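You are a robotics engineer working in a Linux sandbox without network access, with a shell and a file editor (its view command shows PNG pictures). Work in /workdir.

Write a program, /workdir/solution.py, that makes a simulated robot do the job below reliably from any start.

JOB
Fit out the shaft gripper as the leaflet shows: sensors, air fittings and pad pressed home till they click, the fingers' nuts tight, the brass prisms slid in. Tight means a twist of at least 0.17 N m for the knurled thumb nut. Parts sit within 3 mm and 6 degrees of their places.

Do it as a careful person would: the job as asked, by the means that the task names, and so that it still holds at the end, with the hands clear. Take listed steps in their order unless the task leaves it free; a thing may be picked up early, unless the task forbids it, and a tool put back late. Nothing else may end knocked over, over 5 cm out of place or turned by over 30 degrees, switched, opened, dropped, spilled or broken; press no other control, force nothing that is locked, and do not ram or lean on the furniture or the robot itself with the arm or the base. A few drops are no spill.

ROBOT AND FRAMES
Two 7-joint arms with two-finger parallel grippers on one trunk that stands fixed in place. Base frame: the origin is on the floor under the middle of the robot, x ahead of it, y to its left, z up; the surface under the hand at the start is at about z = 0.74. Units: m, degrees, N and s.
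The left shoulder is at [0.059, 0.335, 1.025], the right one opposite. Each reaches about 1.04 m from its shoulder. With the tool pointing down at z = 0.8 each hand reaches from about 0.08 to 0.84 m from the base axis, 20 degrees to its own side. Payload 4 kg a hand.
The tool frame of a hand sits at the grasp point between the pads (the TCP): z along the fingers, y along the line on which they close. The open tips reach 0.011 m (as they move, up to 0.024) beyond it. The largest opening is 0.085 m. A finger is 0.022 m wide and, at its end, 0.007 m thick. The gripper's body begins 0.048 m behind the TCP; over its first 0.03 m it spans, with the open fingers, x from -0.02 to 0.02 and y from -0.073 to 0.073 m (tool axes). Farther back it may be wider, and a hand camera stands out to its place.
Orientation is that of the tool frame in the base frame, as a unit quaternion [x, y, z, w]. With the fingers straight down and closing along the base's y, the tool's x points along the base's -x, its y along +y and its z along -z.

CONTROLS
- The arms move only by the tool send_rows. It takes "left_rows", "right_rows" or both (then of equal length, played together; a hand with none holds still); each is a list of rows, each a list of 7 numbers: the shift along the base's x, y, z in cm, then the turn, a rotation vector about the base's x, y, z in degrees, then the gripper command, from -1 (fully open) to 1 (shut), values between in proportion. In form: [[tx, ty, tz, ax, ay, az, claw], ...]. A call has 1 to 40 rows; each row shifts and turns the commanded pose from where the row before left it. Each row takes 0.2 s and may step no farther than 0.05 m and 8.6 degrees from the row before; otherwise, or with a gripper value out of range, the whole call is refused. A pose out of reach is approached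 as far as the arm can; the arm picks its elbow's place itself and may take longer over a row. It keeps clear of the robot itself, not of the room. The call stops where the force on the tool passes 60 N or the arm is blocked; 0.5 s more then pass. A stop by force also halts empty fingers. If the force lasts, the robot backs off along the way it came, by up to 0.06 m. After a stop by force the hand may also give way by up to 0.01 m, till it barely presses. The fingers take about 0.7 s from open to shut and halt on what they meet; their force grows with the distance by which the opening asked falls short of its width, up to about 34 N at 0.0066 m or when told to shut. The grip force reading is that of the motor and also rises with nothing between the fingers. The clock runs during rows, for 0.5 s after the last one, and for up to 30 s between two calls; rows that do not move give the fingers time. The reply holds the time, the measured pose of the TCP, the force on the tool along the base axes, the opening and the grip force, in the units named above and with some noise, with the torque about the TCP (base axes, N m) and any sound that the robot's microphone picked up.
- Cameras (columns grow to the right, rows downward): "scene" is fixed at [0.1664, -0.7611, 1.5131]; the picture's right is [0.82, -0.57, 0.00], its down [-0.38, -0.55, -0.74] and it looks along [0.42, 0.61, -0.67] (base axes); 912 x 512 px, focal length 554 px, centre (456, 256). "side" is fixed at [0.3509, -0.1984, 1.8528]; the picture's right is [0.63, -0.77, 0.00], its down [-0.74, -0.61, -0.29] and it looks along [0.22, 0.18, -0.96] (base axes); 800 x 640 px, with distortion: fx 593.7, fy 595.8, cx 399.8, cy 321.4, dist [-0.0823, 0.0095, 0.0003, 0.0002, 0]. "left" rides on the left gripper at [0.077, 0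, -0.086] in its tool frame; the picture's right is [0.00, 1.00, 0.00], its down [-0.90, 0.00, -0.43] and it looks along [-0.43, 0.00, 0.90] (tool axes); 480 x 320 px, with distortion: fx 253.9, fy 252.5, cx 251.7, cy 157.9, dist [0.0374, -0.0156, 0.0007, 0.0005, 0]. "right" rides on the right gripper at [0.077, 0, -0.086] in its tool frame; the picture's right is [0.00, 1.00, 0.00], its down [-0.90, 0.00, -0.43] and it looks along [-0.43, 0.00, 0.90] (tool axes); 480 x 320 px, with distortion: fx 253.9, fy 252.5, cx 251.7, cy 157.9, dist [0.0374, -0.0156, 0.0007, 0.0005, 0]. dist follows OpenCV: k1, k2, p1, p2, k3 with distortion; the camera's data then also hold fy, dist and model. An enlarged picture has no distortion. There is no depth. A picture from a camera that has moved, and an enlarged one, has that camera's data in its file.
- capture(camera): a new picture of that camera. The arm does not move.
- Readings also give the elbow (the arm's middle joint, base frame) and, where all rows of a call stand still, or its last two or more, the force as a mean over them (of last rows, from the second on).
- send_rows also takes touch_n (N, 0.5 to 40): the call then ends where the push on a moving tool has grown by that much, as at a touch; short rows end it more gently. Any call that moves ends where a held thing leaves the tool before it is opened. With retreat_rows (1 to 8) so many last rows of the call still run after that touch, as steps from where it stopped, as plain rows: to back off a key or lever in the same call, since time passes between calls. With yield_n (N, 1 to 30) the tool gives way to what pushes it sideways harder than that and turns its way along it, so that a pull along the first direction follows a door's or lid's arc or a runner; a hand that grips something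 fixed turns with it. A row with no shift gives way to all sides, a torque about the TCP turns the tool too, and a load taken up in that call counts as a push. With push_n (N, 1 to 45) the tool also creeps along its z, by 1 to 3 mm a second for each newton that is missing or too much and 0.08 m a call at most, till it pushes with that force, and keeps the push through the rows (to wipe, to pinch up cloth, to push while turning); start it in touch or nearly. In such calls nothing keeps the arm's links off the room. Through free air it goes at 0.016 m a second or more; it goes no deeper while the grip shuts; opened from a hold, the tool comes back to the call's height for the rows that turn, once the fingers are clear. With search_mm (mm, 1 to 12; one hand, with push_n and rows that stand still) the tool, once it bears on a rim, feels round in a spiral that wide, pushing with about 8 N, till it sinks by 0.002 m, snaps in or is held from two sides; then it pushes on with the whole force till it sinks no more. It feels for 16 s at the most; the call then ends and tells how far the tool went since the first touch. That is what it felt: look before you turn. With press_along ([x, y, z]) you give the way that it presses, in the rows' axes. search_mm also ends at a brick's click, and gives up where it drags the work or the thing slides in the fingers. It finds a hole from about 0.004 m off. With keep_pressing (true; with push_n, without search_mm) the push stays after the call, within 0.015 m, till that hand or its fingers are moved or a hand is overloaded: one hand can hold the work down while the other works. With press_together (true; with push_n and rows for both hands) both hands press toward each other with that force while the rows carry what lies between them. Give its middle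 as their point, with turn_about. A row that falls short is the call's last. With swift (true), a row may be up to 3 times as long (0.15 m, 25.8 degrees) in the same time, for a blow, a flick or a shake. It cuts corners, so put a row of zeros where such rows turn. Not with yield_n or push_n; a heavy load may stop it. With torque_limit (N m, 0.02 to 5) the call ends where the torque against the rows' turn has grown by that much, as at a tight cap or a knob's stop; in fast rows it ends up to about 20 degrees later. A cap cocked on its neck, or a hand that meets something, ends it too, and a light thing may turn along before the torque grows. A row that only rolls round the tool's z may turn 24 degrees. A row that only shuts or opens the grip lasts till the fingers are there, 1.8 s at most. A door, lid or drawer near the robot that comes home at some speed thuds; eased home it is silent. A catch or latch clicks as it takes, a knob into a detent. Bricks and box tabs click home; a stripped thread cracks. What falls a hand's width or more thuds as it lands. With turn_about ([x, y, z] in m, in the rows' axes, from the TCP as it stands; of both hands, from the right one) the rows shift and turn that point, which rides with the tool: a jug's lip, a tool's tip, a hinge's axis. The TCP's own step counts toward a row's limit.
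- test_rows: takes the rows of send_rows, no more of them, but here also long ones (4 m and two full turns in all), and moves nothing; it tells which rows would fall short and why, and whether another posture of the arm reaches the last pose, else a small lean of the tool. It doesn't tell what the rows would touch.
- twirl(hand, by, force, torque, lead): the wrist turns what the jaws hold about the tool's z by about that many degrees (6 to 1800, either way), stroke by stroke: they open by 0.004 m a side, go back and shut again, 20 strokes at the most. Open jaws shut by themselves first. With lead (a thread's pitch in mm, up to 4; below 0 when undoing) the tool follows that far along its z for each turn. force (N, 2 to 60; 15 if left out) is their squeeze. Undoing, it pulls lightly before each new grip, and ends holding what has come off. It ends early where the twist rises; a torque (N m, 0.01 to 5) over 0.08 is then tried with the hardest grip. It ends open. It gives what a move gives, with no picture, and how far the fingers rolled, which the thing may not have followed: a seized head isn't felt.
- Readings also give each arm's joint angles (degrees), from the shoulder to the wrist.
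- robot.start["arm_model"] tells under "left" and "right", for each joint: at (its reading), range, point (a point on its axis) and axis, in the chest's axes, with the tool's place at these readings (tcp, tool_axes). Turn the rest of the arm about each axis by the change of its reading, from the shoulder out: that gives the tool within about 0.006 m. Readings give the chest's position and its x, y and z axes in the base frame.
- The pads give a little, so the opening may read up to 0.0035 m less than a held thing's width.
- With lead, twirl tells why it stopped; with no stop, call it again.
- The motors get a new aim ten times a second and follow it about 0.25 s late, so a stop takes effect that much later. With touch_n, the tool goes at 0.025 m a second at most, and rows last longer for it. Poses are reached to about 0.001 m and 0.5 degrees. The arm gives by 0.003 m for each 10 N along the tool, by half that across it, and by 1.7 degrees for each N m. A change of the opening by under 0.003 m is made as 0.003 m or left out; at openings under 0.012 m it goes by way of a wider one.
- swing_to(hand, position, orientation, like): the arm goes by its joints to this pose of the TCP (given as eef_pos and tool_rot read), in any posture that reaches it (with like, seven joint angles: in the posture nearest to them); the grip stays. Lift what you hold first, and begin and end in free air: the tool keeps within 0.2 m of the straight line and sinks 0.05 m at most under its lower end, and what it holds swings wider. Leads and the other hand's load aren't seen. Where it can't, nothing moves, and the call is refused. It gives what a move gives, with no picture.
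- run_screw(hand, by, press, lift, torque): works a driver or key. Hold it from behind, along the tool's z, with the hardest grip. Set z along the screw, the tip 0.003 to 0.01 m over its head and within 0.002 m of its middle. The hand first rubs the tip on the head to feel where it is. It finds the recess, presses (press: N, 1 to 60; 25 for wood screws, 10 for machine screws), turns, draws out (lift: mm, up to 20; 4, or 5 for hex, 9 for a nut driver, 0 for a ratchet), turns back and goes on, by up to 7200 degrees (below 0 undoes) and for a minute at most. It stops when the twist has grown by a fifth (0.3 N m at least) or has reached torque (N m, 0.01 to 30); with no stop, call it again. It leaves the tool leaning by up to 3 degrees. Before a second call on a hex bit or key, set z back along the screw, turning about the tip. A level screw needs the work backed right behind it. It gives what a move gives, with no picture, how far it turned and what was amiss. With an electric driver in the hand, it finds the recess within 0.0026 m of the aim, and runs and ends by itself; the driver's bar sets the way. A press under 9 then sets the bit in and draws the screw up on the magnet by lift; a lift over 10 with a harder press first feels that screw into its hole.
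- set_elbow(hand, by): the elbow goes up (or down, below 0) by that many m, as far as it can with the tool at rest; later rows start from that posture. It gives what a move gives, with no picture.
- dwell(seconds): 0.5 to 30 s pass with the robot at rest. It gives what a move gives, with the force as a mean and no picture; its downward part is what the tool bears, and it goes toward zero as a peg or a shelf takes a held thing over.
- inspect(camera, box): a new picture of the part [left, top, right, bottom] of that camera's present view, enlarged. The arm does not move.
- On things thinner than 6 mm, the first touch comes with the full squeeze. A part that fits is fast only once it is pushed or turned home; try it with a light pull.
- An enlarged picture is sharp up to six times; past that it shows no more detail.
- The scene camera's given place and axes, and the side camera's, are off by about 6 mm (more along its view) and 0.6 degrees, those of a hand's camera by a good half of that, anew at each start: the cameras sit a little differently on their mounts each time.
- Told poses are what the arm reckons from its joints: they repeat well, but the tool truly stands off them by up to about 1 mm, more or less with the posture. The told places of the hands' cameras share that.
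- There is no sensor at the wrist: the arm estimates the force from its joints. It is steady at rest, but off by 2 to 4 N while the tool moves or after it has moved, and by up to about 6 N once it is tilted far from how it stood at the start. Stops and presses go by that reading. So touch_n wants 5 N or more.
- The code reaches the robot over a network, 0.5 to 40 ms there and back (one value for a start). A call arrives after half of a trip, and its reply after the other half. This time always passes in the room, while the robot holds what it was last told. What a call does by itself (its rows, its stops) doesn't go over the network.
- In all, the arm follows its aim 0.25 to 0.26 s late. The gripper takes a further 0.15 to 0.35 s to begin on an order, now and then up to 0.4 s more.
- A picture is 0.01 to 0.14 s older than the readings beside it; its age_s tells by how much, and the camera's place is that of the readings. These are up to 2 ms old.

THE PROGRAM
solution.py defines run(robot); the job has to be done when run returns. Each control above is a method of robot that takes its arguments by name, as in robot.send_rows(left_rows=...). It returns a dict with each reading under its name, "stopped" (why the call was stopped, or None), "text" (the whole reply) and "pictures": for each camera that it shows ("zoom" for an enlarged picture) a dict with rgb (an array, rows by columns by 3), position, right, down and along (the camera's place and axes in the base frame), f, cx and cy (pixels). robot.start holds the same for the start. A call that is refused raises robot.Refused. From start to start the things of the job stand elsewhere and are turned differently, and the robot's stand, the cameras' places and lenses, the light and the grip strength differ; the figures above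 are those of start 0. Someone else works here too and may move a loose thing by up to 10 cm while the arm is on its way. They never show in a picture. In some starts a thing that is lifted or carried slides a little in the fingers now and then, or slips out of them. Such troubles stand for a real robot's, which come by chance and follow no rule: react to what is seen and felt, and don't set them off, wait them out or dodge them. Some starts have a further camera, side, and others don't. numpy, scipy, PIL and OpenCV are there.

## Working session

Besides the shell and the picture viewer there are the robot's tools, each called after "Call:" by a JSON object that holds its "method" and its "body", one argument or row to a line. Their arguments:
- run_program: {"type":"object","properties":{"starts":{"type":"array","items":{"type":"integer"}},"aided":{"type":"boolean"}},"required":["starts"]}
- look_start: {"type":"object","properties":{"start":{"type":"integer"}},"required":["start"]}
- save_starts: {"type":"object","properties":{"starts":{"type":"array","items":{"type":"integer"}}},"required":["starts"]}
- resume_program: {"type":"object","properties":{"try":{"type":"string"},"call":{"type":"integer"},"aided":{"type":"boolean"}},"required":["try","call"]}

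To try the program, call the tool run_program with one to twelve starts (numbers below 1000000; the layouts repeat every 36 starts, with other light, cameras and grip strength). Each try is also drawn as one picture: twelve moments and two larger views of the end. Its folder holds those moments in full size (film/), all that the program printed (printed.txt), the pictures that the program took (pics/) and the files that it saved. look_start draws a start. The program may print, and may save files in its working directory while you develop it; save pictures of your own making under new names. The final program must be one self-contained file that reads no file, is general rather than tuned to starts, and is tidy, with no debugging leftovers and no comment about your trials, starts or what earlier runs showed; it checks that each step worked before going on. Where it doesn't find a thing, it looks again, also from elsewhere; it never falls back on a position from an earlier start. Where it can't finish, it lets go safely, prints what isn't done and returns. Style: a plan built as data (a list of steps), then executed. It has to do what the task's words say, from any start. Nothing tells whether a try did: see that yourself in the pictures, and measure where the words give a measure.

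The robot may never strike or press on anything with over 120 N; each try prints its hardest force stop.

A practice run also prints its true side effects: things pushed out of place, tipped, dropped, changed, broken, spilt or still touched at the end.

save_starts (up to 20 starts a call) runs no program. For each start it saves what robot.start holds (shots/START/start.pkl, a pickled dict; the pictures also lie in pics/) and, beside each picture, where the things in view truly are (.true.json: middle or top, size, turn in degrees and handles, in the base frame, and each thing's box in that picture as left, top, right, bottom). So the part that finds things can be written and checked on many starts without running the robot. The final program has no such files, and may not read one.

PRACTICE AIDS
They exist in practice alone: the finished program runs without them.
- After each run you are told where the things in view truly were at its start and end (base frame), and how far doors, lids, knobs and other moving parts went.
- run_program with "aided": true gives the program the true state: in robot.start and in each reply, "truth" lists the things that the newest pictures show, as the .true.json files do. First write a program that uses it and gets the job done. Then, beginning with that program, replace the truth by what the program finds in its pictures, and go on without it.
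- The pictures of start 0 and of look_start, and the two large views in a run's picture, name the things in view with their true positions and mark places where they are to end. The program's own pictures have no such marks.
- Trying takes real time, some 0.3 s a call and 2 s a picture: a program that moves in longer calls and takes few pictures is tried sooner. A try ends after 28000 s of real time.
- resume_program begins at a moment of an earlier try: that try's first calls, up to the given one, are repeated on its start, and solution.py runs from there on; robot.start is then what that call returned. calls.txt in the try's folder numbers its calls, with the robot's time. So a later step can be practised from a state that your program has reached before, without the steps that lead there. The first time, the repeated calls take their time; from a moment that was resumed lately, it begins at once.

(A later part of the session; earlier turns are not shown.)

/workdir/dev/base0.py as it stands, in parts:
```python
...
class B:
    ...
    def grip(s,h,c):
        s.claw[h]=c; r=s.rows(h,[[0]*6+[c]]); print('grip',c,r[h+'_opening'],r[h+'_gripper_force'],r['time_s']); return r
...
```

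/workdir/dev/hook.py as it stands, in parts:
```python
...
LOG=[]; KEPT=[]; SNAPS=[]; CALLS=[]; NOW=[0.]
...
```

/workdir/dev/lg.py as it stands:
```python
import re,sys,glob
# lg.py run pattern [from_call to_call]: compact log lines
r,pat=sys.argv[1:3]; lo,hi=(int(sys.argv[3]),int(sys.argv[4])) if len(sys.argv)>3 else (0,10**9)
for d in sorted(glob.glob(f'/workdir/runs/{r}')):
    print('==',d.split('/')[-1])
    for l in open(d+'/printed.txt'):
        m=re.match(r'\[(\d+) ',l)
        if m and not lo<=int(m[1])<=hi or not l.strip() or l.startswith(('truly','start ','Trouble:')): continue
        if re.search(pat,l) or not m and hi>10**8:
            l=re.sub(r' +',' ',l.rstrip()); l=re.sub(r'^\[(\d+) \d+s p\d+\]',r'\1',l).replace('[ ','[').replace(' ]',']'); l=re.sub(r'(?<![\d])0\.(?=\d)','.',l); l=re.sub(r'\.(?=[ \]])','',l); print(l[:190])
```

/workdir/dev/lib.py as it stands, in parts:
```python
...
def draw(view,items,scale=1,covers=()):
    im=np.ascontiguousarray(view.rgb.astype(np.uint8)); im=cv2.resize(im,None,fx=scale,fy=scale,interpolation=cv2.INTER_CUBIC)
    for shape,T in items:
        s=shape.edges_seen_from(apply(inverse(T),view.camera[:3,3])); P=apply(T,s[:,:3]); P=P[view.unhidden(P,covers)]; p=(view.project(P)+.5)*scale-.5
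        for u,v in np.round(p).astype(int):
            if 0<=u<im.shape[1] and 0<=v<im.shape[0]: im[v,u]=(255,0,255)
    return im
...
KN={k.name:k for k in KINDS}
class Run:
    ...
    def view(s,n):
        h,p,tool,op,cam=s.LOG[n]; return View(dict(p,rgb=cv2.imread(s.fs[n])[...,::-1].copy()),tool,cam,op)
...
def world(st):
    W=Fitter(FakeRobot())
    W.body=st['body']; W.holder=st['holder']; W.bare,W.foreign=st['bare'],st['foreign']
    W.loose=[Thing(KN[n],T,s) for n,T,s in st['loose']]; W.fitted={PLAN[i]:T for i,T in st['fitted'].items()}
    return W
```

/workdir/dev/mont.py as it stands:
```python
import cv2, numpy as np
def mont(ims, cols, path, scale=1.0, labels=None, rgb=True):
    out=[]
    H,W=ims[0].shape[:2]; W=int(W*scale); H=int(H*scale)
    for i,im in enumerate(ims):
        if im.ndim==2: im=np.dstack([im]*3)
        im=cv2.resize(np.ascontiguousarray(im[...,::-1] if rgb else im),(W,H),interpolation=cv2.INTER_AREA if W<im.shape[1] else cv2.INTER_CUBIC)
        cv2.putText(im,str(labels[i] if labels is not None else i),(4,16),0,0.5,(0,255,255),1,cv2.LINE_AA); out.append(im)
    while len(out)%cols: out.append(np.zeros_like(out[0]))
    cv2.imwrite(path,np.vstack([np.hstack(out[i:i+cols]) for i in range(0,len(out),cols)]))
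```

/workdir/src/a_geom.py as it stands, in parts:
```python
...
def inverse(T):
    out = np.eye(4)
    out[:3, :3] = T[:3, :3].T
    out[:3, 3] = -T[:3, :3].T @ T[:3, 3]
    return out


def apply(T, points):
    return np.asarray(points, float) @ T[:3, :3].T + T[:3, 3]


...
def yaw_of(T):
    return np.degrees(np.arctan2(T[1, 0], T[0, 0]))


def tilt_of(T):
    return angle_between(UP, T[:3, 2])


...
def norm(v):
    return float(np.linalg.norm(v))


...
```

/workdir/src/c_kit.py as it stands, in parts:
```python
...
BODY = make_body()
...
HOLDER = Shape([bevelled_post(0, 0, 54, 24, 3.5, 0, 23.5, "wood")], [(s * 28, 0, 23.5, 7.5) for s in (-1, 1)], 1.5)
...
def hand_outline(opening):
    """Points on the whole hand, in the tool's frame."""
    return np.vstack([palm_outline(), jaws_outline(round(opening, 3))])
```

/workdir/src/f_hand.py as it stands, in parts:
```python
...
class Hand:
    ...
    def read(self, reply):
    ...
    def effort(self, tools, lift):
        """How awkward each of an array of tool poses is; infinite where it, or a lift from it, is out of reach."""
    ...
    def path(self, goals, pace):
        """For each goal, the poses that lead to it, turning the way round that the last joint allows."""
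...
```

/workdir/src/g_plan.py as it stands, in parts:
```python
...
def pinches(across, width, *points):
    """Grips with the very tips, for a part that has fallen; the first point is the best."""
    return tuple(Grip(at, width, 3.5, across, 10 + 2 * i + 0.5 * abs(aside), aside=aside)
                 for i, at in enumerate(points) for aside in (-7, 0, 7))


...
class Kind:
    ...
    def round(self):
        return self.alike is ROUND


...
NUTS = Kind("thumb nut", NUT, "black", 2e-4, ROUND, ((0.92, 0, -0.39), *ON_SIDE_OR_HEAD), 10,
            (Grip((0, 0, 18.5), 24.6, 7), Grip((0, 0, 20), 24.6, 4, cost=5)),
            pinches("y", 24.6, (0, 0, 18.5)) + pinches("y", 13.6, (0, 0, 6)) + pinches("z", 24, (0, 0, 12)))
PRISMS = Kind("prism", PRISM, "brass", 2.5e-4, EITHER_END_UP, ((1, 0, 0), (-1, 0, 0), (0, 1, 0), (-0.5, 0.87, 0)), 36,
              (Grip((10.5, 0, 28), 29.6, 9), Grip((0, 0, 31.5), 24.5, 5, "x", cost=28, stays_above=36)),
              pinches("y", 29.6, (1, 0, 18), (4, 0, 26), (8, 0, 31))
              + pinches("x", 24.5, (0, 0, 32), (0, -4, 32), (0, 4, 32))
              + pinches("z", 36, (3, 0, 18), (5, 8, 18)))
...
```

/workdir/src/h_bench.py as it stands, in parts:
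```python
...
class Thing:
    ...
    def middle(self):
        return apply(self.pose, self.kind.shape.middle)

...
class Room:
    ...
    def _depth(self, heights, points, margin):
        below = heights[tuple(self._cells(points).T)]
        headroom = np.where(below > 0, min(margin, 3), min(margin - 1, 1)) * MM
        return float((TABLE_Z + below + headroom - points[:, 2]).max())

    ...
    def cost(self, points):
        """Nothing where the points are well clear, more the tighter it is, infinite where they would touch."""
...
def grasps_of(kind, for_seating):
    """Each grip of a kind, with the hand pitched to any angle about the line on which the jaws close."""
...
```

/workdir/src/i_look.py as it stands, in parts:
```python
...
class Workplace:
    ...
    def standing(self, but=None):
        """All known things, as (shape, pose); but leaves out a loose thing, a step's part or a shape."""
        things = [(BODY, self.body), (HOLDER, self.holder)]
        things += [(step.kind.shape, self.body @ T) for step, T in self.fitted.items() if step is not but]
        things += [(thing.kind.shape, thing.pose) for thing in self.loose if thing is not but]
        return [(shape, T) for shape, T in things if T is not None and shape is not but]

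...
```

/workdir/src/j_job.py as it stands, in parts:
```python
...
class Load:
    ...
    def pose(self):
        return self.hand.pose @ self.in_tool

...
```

Call:
{"method": "run_program", "body": {
  "starts": [92,93,94,95]
}}

```text
start 92: the program ran to its end; ended at 1883 s after 965 calls; force stops 0; side effects: none; picture: runs/034_start92/film.png
truly, at the start (base frame, m): gripper finger middle [0.441, 0.302, 0.776], turned -108.0 degrees; prism insert middle [0.57, -0.284, 0.758], turned -96.0 degrees; gripper finger middle [0.474, 0.145, 0.776], turned -155.0 degrees; prism insert middle [0.627, -0.179, 0.758], turned 62.0 degrees; gripper finger middle [0.453, 0.425, 0.776], turned 142.0 degrees; prism insert middle [0.754, -0.212, 0.758], turned 146.0 degrees; gripper finger middle [0.607, 0.448, 0.776], turned -103.0 degrees; prism insert middle [0.658, -0.266, 0.758], turned -160.0 degrees; knurled thumb nut middle [0.754, 0.47, 0.752], turned 169.0 degrees; knurled thumb nut middle [0.572, 0.278, 0.752], turned -6.0 degrees; knurled thumb nut middle [0.605, 0.232, 0.752], turned 120.0 degrees; knurled thumb nut middle [0.722, 0.23, 0.752], turned -140.0 degrees; proximity sensor middle [0.691, -0.148, 0.775], turned -90.0 degrees; throttle valve middle [0.534, -0.392, 0.758], turned -54.0 degrees; air silencer middle [0.777, -0.298, 0.76], turned 105.0 degrees; proximity sensor middle [0.691, -0.204, 0.775], turned -90.0 degrees
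truly, at the end (base frame, m): gripper finger middle [0.667, 0.141, 0.836], turned -90.0 degrees; prism insert middle [0.668, 0.099, 0.854], turned -90.0 degrees; gripper finger middle [0.595, -0.001, 0.836], turned 90.0 degrees; prism insert middle [0.668, 0.041, 0.854], turned 90.0 degrees; gripper finger middle [0.667, -0.001, 0.836], turned 90.0 degrees; prism insert middle [0.595, 0.041, 0.854], turned 90.0 degrees; gripper finger middle [0.595, 0.141, 0.836], turned -90.0 degrees; prism insert middle [0.595, 0.099, 0.854], turned -90.0 degrees; knurled thumb nut middle [0.667, 0.163, 0.83], turned -90.0 degrees; knurled thumb nut middle [0.595, 0.163, 0.83], turned 139.0 degrees; knurled thumb nut middle [0.612, 0.088, 0.804], turned 58.0 degrees; knurled thumb nut middle [0.667, -0.023, 0.83], turned 130.0 degrees; proximity sensor middle [0.631, 0.132, 0.823], turned -60.0 degrees; throttle valve middle [0.549, 0.045, 0.788], turned -99.0 degrees; air silencer middle [0.549, -0.005, 0.791], turned 105.0 degrees; proximity sensor middle [0.631, 0.008, 0.823], turned -74.0 degrees

start 93: the program ran to its end; ended at 2083 s after 1097 calls; force stops 0; side effects: none; picture: runs/034_start93/film.png
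truly, at the start (base frame, m): gripper finger middle [0.532, 0.346, 0.776], turned 35.0 degrees; prism insert middle [0.481, -0.087, 0.758], turned -12.0 degrees; gripper finger middle [0.465, 0.168, 0.776], turned 111.0 degrees; prism insert middle [0.394, -0.178, 0.758], turned -39.0 degrees; gripper finger middle [0.459, -0.013, 0.776], turned -150.0 degrees; prism insert middle [0.696, -0.285, 0.758], turned 103.0 degrees; gripper finger middle [0.509, 0.538, 0.776], turned 108.0 degrees; prism insert middle [0.396, -0.347, 0.758], turned 29.0 degrees; knurled thumb nut middle [0.744, 0.189, 0.752], turned 114.0 degrees; knurled thumb nut middle [0.373, 0.227, 0.752], turned -116.0 degrees; knurled thumb nut middle [0.769, 0.434, 0.752], turned -59.0 degrees; knurled thumb nut middle [0.674, 0.303, 0.752], turned -9.0 degrees; proximity sensor middle [0.557, -0.144, 0.775], turned -57.0 degrees; throttle valve middle [0.479, 0.085, 0.758], turned -52.0 degrees; air silencer middle [0.674, -0.202, 0.76], turned -123.0 degrees; proximity sensor middle [0.587, -0.191, 0.775], turned -57.0 degrees
truly, at the end (base frame, m): gripper finger middle [0.595, 0.141, 0.836], turned -91.0 degrees; prism insert middle [0.668, 0.1, 0.854], turned -89.0 degrees; gripper finger middle [0.595, -0.001, 0.836], turned 90.0 degrees; prism insert middle [0.628, 0.105, 0.81], turned -157.0 degrees; gripper finger middle [0.667, 0.141, 0.836], turned -89.0 degrees; prism insert middle [0.666, 0.041, 0.854], turned 91.0 degrees; gripper finger middle [0.667, -0.001, 0.836], turned 91.0 degrees; prism insert middle [0.594, 0.099, 0.854], turned -91.0 degrees; knurled thumb nut middle [0.667, 0.163, 0.83], turned 54.0 degrees; knurled thumb nut middle [0.667, -0.023, 0.83], turned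 -165.0 degrees; knurled thumb nut middle [0.595, -0.023, 0.83], turned 168.0 degrees; knurled thumb nut middle [0.595, 0.163, 0.83], turned -171.0 degrees; proximity sensor middle [0.631, 0.132, 0.823], turned -30.0 degrees; throttle valve middle [0.549, 0.095, 0.788], turned -37.0 degrees; air silencer middle [0.549, 0.145, 0.791], turned -138.0 degrees; proximity sensor middle [0.631, 0.008, 0.823], turned -45.0 degrees

start 94: the program ran to its end; ended at 1298 s after 746 calls; force stops 0; side effects: none; picture: runs/034_start94/film.png
truly, at the start (base frame, m): gripper finger middle [0.855, 0.187, 0.776], turned -78.0 degrees; prism insert middle [0.549, -0.422, 0.758], turned -95.0 degrees; gripper finger middle [0.589, 0.068, 0.776], turned 93.0 degrees; prism insert middle [0.494, -0.236, 0.758], turned 124.0 degrees; gripper finger middle [0.615, 0.23, 0.776], turned 156.0 degrees; prism insert middle [0.618, -0.322, 0.758], turned 99.0 degrees; gripper finger middle [0.42, 0.179, 0.776], turned -134.0 degrees; prism insert middle [0.555, -0.328, 0.758], turned -58.0 degrees; knurled thumb nut middle [0.632, 0.354, 0.752], turned 14.0 degrees; knurled thumb nut middle [0.381, 0.067, 0.752], turned 9.0 degrees; knurled thumb nut middle [0.745, 0.084, 0.752], turned 114.0 degrees; knurled thumb nut middle [0.697, 0.112, 0.752], turned -87.0 degrees; proximity sensor middle [0.704, -0.386, 0.775], turned -96.0 degrees; throttle valve middle [0.409, -0.588, 0.758], turned -100.0 degrees; air silencer middle [0.511, -0.47, 0.76], turned -80.0 degrees; proximity sensor middle [0.698, -0.441, 0.775], turned -96.0 degrees
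truly, at the end (base frame, m): gripper finger middle [0.595, -0.201, 0.836], turned 90.0 degrees; prism insert middle [0.628, -0.098, 0.81], turned -76.0 degrees; gripper finger middle [0.667, -0.201, 0.836], turned 90.0 degrees; prism insert middle [0.595, -0.101, 0.854], turned -90.0 degrees; gripper finger middle [0.595, -0.059, 0.836], turned -90.0 degrees; prism insert middle [0.668, -0.101, 0.854], turned -89.0 degrees; gripper finger middle [0.667, -0.059, 0.836], turned -89.0 degrees; prism insert middle [0.667, -0.159, 0.854], turned 90.0 degrees; knurled thumb nut middle [0.667, -0.037, 0.83], turned -76.0 degrees; knurled thumb nut middle [0.706, -0.118, 0.752], turned -32.0 degrees; knurled thumb nut middle [0.595, -0.037, 0.83], turned 56.0 degrees; knurled thumb nut middle [0.667, -0.223, 0.83], turned 168.0 degrees; proximity sensor middle [0.631, -0.068, 0.823], turned -60.0 degrees; throttle valve middle [0.549, -0.155, 0.788], turned -56.0 degrees; air silencer middle [0.549, -0.055, 0.791], turned -63.0 degrees; proximity sensor middle [0.631, -0.192, 0.823], turned -75.0 degrees

start 95: the program ran to its end; ended at 1551 s after 876 calls; force stops 0; side effects: none; picture: runs/034_start95/film.png
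truly, at the start (base frame, m): gripper finger middle [0.615, 0.249, 0.776], turned 148.0 degrees; prism insert middle [0.314, -0.072, 0.758], turned -178.0 degrees; gripper finger middle [0.402, 0.385, 0.776], turned -155.0 degrees; prism insert middle [0.542, -0.168, 0.758], turned -43.0 degrees; gripper finger middle [0.462, 0.085, 0.776], turned 164.0 degrees; prism insert middle [0.719, -0.273, 0.758], turned -150.0 degrees; gripper finger middle [0.569, 0.352, 0.776], turned -133.0 degrees; prism insert middle [0.616, -0.22, 0.758], turned -92.0 degrees; knurled thumb nut middle [0.669, 0.329, 0.752], turned -78.0 degrees; knurled thumb nut middle [0.485, 0.435, 0.752], turned 19.0 degrees; knurled thumb nut middle [0.776, 0.179, 0.752], turned -55.0 degrees; knurled thumb nut middle [0.7, 0.428, 0.752], turned 75.0 degrees; proximity sensor middle [0.754, -0.13, 0.775], turned -91.0 degrees; throttle valve middle [0.627, -0.35, 0.758], turned -94.0 degrees; air silencer middle [0.446, -0.115, 0.76], turned -179.0 degrees; proximity sensor middle [0.752, -0.186, 0.775], turned -91.0 degrees
truly, at the end (base frame, m): gripper finger middle [0.667, -0.001, 0.836], turned 90.0 degrees; prism insert middle [0.667, 0.099, 0.854], turned -90.0 degrees; gripper finger middle [0.595, -0.001, 0.836], turned 90.0 degrees; prism insert middle [0.595, 0.041, 0.854], turned 90.0 degrees; gripper finger middle [0.595, 0.141, 0.836], turned -90.0 degrees; prism insert middle [0.667, 0.041, 0.854], turned 90.0 degrees; gripper finger middle [0.667, 0.141, 0.836], turned -90.0 degrees; prism insert middle [0.595, 0.099, 0.854], turned -90.0 degrees; knurled thumb nut middle [0.627, 0.105, 0.804], turned -121.0 degrees; knurled thumb nut middle [0.667, 0.163, 0.83], turned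 -56.0 degrees; knurled thumb nut middle [0.595, 0.163, 0.83], turned 33.0 degrees; knurled thumb nut middle [0.667, -0.023, 0.83], turned -123.0 degrees; proximity sensor middle [0.631, 0.008, 0.823], turned -75.0 degrees; throttle valve middle [0.549, 0.095, 0.788], turned -78.0 degrees; air silencer middle [0.549, 0.145, 0.791], turned -133.0 degrees; proximity sensor middle [0.631, 0.132, 0.823], turned -60.0 degrees
```

```bash
cd /workdir; for s in 92 93 94 95; do python dev/lg.py "034_start$s" 'DRAG|dragged|FAILED|TROUBLE|DROPPED' | grep -v "slipped out" | cut -c1-150; done; grep -l Traceback runs/034*/printed.txt
```

```text
== 034_start92
372 DROPPED [-0 -.095 .102]
513 DROPPED [.03 -.007 .123]
531 DRAG thumb nut left [.662 .063 .806] 3 [-.011 .054] by [.03 0] lean 0
535 dragged [30 -.3 -4.2] [1.1 .4 -.8]
552 DRAG thumb nut left [.673 .071 .807] 65 [.858 .29] by [.03 0] lean 0
556 dragged [30.1 .1 -5.2] [.4 .1 1.1]
590 DROPPED [.034 .007 .157]
630 DRAG thumb nut left [.711 .07 .752] 180 [0 0] by [.008 .029] lean 4
635 dragged [7.3 28 -1.3] [.2 -2.9 4.7]
707 DROPPED [-.019 .017 .158]
724 TROUBLE no thumb nut is to be had
724 FAILED 14 fallen left ['thumb nut'] missing 0
735 DROPPED [.093 .001 .113]
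794 DROPPED [.084 -.037 .089]
799 DRAG prism left [.736 .069 .753] 90 [.162 .987] by [.029 .008] lean 12
803 dragged [28.3 6.9 .8] [-1.6 -1.7 3.8]
852 DROPPED [.096 .001 .127]
911 DROPPED [.093 .034 .13]
== 034_start93
369 DROPPED [-.013 .01 .135]
415 DROPPED [.087 .034 .136]
453 DRAG thumb nut right [.609 .054 .803] 65 [-.897 -.127] by [-.021 .021] lean 30
457 dragged [-21.3 22 -2.5] [1 -.4 2.6]
477 DRAG thumb nut right [.604 .055 .805] 89 [-.989 -.147] by [-.021 .021] lean 30
482 dragged [-21.4 21.2 -4.1] [1.6 -1.8 2.7]
501 DRAG thumb nut left [.606 .065 .803] 67 [-.903 -.177] by [-.029 .008] lean 8
505 dragged [-29.1 8 -2.4] [-.7 -.5 1.1]
522 DRAG thumb nut right [.603 .081 .803] 65 [-.755 -.502] by [-.03 0] lean 0
527 dragged [-30.4 -.2 -.8] [2.4 .5 .8]
545 DRAG thumb nut left [.597 .082 .804] 90 [-.879 -.477] by [-.03 0] lean 8
549 dragged [-29.5 0 -2.7] [-.2 -.3 -.4]
601 DRAG thumb nut left [.559 .065 .782] 180 [-0 -0] by [-.03 0] lean 8
605 dragged [-30.7 -1.4 -1.3] [-1.1 -.1 4.5]
676 DRAG thumb nut left [.556 .068 .781] 180 [0 0] by [-.029 .008] lean 4
680 dragged [-28.5 6.5 .2] [-.5 -.7 3.9]
721 DROPPED [.094 .035 .117]
769 DROPPED [.079 -.015 .121]
774 DRAG thumb nut left [.71 .055 .752] 0 [-0 0] by [.016 .058] lean 16
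778 dragged [15.2 57.1 -3.8] [-.1 -.4 -.4]
783 DRAG thumb nut left [.713 .07 .752] 67 [.168 .905] by [.015 .026] lean 4
787 dragged [14.8 26.4 -3.1] [-2 -1.2 .5]
792 DRAG thumb nut left [.709 .069 .752] 67 [.128 .912] by [.029 .008] lean 8
796 dragged [28.6 7.7 -2.4] [.5 -.6 .1]
801 DRAG thumb nut left [.712 .074 .752] 90 [.222 .975] by [.008 .029] lean 16
805 dragged [8.3 29.7 -1.7] [-.3 -1 -.2]
810 DRAG thumb nut left [.711 .068 .752] 67 [.204 .898] by [.026 .015] lean 8
814 dragged [25.7 14.9 -1.8] [-1.3 -1.1 .6]
819 DRAG thumb nut left [.717 .071 .752] 90 [.305 .952] by [0 .03] lean 40
823 dragged [1 29.3 -1.3] [.3 -2.1 3.6]
828 DRAG thumb nut left [.716 .1 .752] 90 [.302 .953] by [.008 .029] lean 4
832 dragged [8.5 29 -1.5] [.4 -.3 4.1]
905 DROPPED [.006 .013 .141]
921 DRAG prism left [.632 .106 .813] 163 [-.284 -.079] by [-.021 -.021] lean 16
925 dragged [-20.9 -20.9 -2.6] [-1.2 .3 .5]
971 DROPPED [.086 .039 .158]
1037 DROPPED [.081 -.008 .141]
1096 TROUBLE no prism is to be had
1097 FAILED 18 fallen left ['prism'] missing 0
== 034_start94
362 DROPPED [.087 -.033 .121]
399 DROPPED [0 -.095 .102]
449 DRAG thumb nut right [.631 -.22 .805] 0 [0 -0] by [-.008 -.029] lean 0
453 dragged [-8.1 -29.6 -9.4] [-2 1.9 -2]
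495 DRAG thumb nut right [.627 -.22 .804] 67 [.009 -.921] by [-.008 -.029] lean 0
499 dragged [-7.8 -28.2 -2.4] [-1 1.9 .5]
586 DROPPED [-0 .095 .127]
611 DRAG thumb nut right [.632 -.035 .804] 3 [.016 .056] by [.008 .029] lean 0
615 dragged [8.2 28.7 .1] [-2.4 -2.8 3.7]
656 TROUBLE no thumb nut is to be had
657 FAILED 14 fallen left ['thumb nut'] missing 0
668 DROPPED [-.002 .009 .143]
745 TROUBLE no prism is to be had
746 FAILED 18 fallen left ['thumb nut', 'prism'] missing 0
== 034_start95
369 DROPPED [.095 -.007 .114]
401 DROPPED [-.012 .01 .135]
457 DRAG thumb nut right [.561 .065 .785] 101 [-.064 .978] by [-.03 0] lean 0
462 dragged [-29.8 -.3 -3.8] [.3 -.9 .6]
525 DRAG thumb nut left [.559 .065 .781] 90 [-.389 .921] by [-.03 0] lean 4
529 dragged [-30.2 -.1 -1.7] [.2 1.3 2.1]
581 DRAG thumb nut left [.561 .069 .782] 90 [-.519 .855] by [-.03 0] lean 12
585 dragged [-30.3 -1.2 .3] [2.1 1.1 4.3]
691 DROPPED [.018 -.008 .124]
735 DROPPED [-.001 .01 .137]
755 TROUBLE no thumb nut is to be had
755 FAILED 14 fallen left ['thumb nut'] missing 0
765 DROPPED [.097 -.017 .118]
```

```bash
cd /workdir/dev; python - <<'EOF'
from lib import *
import re
n=0
for d in sorted(glob.glob('/workdir/runs/02[0-6]_*')+glob.glob('/workdir/runs/031_*')+glob.glob('/workdir/runs/01[3-9]_*')):
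    txt=open(d+'/printed.txt').read()
    if 'DROPPED' in txt or not os.path.exists(d+'/log.pkl'): continue
    try: LOG,_,SN,K,CALLS=pickle.load(open(d+'/log.pkl','rb'))
    except Exception: continue
    n+=1
    for m in re.finditer(r'\[(\d+) \S+ \S+\] TROUBLE (.*slipped.*)',txt):
        c=int(m[1]); nm,k,rep=next(x for x in CALLS[c-1::-1] if x[0]=='send_rows')
        h='left' if 'left_rows' in k else 'right'
        print(os.path.basename(d),m[2][:28].ljust(28),np.round(apply(inverse(SN[0]['body']),rep[h+'_eef_pos']),3))
print(n)
EOF
```

```text
014_start1 the prism slipped out of the [-0.017 -0.143  0.165]
022_start52 the thumb nut slipped out of [0.031 0.113 0.184]
022_start52 the prism slipped out of the [-0.065 -0.254  0.196]
022_start53 the thumb nut slipped out of [-0.132  0.225  0.152]
022_start53 the prism slipped out of the [-0.025 -0.18   0.164]
022_start53 the prism slipped out of the [ 0.203 -0.397  0.153]
022_start54 the silencer slipped out of  [-0.114 -0.2    0.137]
022_start54 the thumb nut slipped out of [0.218 0.312 0.126]
022_start55 the prism slipped out of the [-0.111 -0.339  0.196]
022_start55 the prism slipped out of the [-0.208 -0.496  0.133]
022_start60 the throttle valve slipped o [-0.076 -0.071  0.126]
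022_start60 the finger slipped out of th [-0.092  0.162  0.217]
022_start60 the thumb nut slipped out of [0.053 0.221 0.139]
022_start60 the thumb nut slipped out of [-0.19   0.151  0.125]
026_start62 the prism slipped out of the [-0.054 -0.089  0.197]
026_start62 the prism slipped out of the [-0.112 -0.236  0.195]
026_start62 the prism slipped out of the [-0.152 -0.167  0.105]
026_start68 the finger slipped out of th [-0.108  0.349  0.171]
026_start68 the finger slipped out of th [-0.149  0.276  0.157]
026_start68 the finger slipped out of th [-0.23   0.118  0.171]
026_start70 the prism slipped out of the [-0.166  0.031  0.155]
026_start71 the pad slipped out of the j [ 0.062 -0.13   0.127]
031_start76 the finger slipped out of th [0.034 0.164 0.195]
031_start76 the thumb nut slipped out of [-0.149  0.112  0.139]
031_start79 the finger slipped out of th [-0.113  0.187  0.17 ]
59
```

```bash
cd /workdir/dev; rm -f ../v/a.png; python - <<'EOF'
from lib import *
import re
ims=[]
for r in ('034_start92','034_start93','034_start94','034_start95','032_start84'):
    R=Run(r); st=R.SNAPS[-1]
    txt=open(R.d+'/printed.txt').read()
    for n,T,s in st['loose']:
        mid=apply(T,KN[n].shape.middle)
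        if mid[2]<.78: continue
        print(r,n,np.round(apply(inverse(st['body']),mid),3),round(tilt_of(T)),round(yaw_of(T)),round(s,2))
        pics=[int(m[1]) for m in re.finditer(r'STUDY (\d+) \d+ \[\s*(\S+)\s+(\S+)\s+(\S+)\s*\]',txt) if norm(np.array([float(m[i]) for i in (2,3,4)])-mid)<.006]
        if pics: ims+= [draw(R.view(pics[-1]+k),[(KN[n].shape,T)]) for k in range(3)]
ims=[cv2.resize(i,(420,280)) for i in ims]
cv2.imwrite('../v/a.png',np.vstack([np.hstack(ims[i:i+3]) for i in range(0,len(ims),3)])[...,::-1])
EOF
```

```text
034_start92 thumb nut [-0.017  0.018  0.067] 4 1 0.51
034_start93 prism [-0.003  0.035  0.069] 180 -157 0.75
034_start94 prism [-0.003  0.031  0.07 ] 0 -76 0.66
034_start95 thumb nut [-0.004  0.035  0.063] 180 135 0.59
032_start84 prism [0.04  0.015 0.064] 90 -16 0.5
```

View /workdir/v/a.png

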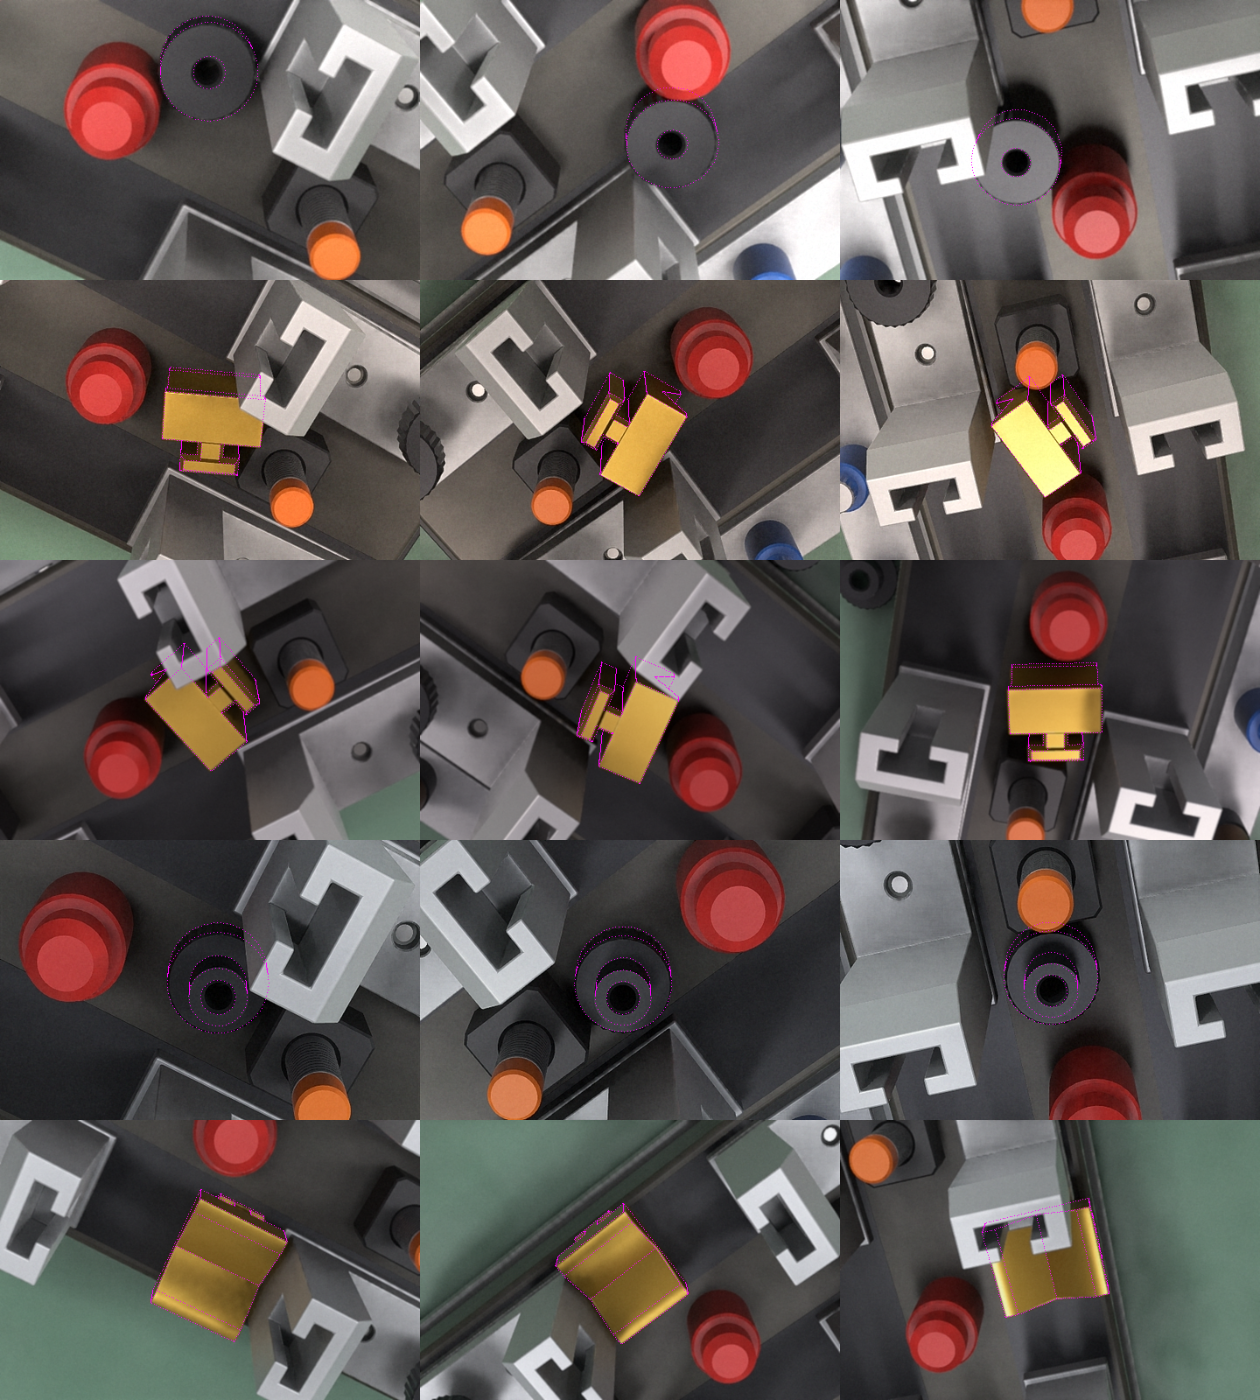

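```bash
cd /workdir/dev; sed -n 36,59p ../src/c_kit.py; cat > t_tight.py <<'EOF'
from lib import *
cases=[]
for r in ('034_start92','034_start93','034_start94','034_start95','032_start84'):
    R=Run(r); st=R.SNAPS[-1]; W=world(st)
    for t in W.loose:
        if t.middle[2]>.78:
            last=max(i for i,s in enumerate(R.SNAPS) if not any(n==t.kind.name and apply(T,t.kind.shape.middle)[2]>.78 for n,T,_ in s['loose']))
            W2=world(R.SNAPS[last]); W2.loose=[t]; cases.append((r,W2,t))
SN={}
dead=[1,2,15,21,25,26,29,32,38,39,40,42,45,48,56,63,64,67,70,71,75,76]
mc=pickle.load(open('/tmp/gap4.pkl','rb'))
for i in dead:
    r,si,loose=mc[i]
    if r not in SN: SN[r]=pickle.load(open(r+'/log.pkl','rb'))[2]
    W=world(dict(SN[r][si],loose=loose)); cases.append((os.path.basename(r),W,W.loose[-1]))
extra={PRISMS:pinches('y',17.6,(-10,0,32),(-10,0,18),(-10,0,4))+pinches('x',24.5,(0,0,4)),NUTS:()}
for r,W,t in cases[int(sys.argv[1])::2]:
    others=[(s,T) for s,T in W.standing(but=t) if s is not HOLDER and (s is BODY or norm(T[:3,3]-t.middle)<.1)]
    room=W.room(but=t); best=(-1,None)
    k=t.kind; import dataclasses; k2=dataclasses.replace(k,pinches=k.pinches+extra[k])
    H=room.heights
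    er=[H]+[cv2.erode(H,cv2.getStructuringElement(cv2.MORPH_ELLIPSE,(2*m+1,2*m+1))) for m in (1,2,3)]
    res=[]
    for g in grasps_of(k2,False):
        tools=t.pose@np.array(k.alike)@g.tool
        able=np.isfinite([h.effort(tools,.02) for h in W.hands]).any(0)
        for T in tools[able]:
            pts=apply(T,hand_outline(g.width+.003))
            if room._depth(er[3],pts,0)>0: continue
            m=-1 if np.isfinite(room.cost(pts)) else next(m for m in range(4) if room._depth(er[m],pts,0)<=0)
            res.append((m,g.grip.across,g.grip.width,g.grip.at,g.grip.aside,round(180-tilt_of(T))))
    print(r,k.name,apply(inverse(W.body),t.middle),round(tilt_of(t.pose)),len(res),min(res) if res else None,flush=True)
EOF
timeout 550 python t_tight.py 0 > o1.txt & timeout 550 python t_tight.py 1 > o2.txt; wait; cat o1.txt o2.txt
```

```text
def make_prism():
    def tapered(xs, half, xs_end):
        return Solid([(x, s * half, z) for x in xs for s in (-1, 1) for z in (2.5, 33.5)]
                     + [(x, s * (half - 1.2), z) for x in xs_end for s in (-1, 1) for z in (0, 36)], "brass")

    return Shape([extrusion([(-2.1, 0), (12.3, 0), (12.3, 4.5), (4.35, 18), (-2.1, 18)], -14.8, 14.8, "brass"),
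                  extrusion([(-2.1, 36), (12.3, 36), (12.3, 31.5), (4.35, 18), (-2.1, 18)], -14.8, 14.8, "brass"),
                  tapered((-12.2, -6.8), 9, (-11, -8)), tapered((-8, -2.1), 4, (-8, -2.1))])


def make_jaw():
    """One pad of the robot's gripper: origin at the tip of its face, y outward."""
    outline = ((11, -37.5), (11, -3.4), (10, -1), (7.6, 0))
    return Shape([Solid([(s * x, y, z) for s in (-1, 1) for y in (0, 6.6) for x, z in outline], "black")], spacing=1.5)


BODY = make_body()
FINGER = make_finger()
PRISM = make_prism()
PAD = Shape([Lathe([(12, 0), (12, 29)], "red"), Lathe([(9, 29), (9, 41), (6, 44)], "red")])
SENSOR = Shape([Lathe([(5.2, 0), (6, 0.8), (6, 44.8)], "steel"), Lathe([(6, 44.8), (6, 53.3), (5.3, 54)], "orange")],
               [(0, 0, 44.8, 6)])
VALVE = Shape([Lathe([(9.5, 0), (9.5, 25)], "blue"), Lathe([(5.7, 25), (5.7, 36)], "steel")])
034_start92 thumb nut [-0.019  0.017  0.065] 4 124 (3, 'y', 24.6, (0, 0, 18.5), -7, 4)
034_start94 prism [-0.003  0.031  0.072] 0 19 (2, 'y', 29.6, (4, 0, 26), -7, 20)
032_start84 prism [0.039 0.016 0.064] 90 102 (-1, 'z', 36, (3, 0, 18), -7, 10)
031_start76 thumb nut [ 0.002 -0.036  0.063] 180 20 (2, 'y', 13.6, (0, 0, 6), -7, 20)
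026_start66 thumb nut [-0.001 -0.031  0.063] 0 12 (1, 'y', 24.6, (0, 0, 18.5), -7, 20)
031_start78 thumb nut [-0.007 -0.031  0.063] 180 16 (2, 'y', 13.6, (0, 0, 6), -7, 20)
026_start66 thumb nut [ 0.005 -0.025  0.063] 0 80 (1, 'y', 24.6, (0, 0, 18.5), -7, 10)
026_start66 prism [ 0.029 -0.005  0.064] 90 2 (3, 'y', 29.6, (8, 0, 31), -7, 10)
031_start78 thumb nut [0.003 0.032 0.065] 180 16 (0, 'y', 13.6, (0, 0, 6), -7, 20)
026_start66 thumb nut [0.007 0.026 0.064] 90 0 None
026_start70 thumb nut [0.003 0.034 0.062] 180 0 None
031_start80 prism [-0.012 -0.024  0.066] 90 2 (3, 'z', 36, (5, 8, 18), -7, 50)
026_start66 thumb nut [0.005 0.029 0.064] 90 0 None
026_start70 thumb nut [ 0.008 -0.026  0.062] 180 12 (2, 'y', 13.6, (0, 0, 6), 0, 20)
034_start93 prism [-0.003  0.035  0.07 ] 180 0 None
034_start95 thumb nut [-0.004  0.035  0.063] 180 4 (3, 'y', 13.6, (0, 0, 6), -7, 20)
031_start82 thumb nut [0.002 0.033 0.063] 0 8 (1, 'y', 24.6, (0, 0, 18.5), -7, 20)
026_start62 thumb nut [0.018 0.02  0.063] 90 24 (3, 'z', 24, (0, 0, 12), -7, 25)
031_start82 thumb nut [-0.    -0.037  0.063] 180 22 (3, 'y', 13.6, (0, 0, 6), -7, 10)
031_start78 prism [-0.005  0.033  0.069] 0 0 None
031_start76 thumb nut [-0.008  0.038  0.063] 180 4 (3, 'y', 13.6, (0, 0, 6), -7, 20)
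031_start80 prism [-0.002 -0.022  0.066] 90 0 None
031_start78 thumb nut [0.002 0.028 0.062] 67 0 None
026_start62 thumb nut [-0.012  0.023  0.064] 0 60 (2, 'y', 24.6, (0, 0, 18.5), 0.0, 20)
026_start64 thumb nut [-0.006  0.033  0.063] 90 0 None
031_start78 thumb nut [ 0.025 -0.019  0.063] 0 96 (2, 'y', 24.6, (0, 0, 18.5), -7, 20)
026_start62 prism [ 0.036 -0.001  0.067] 90 0 None
```

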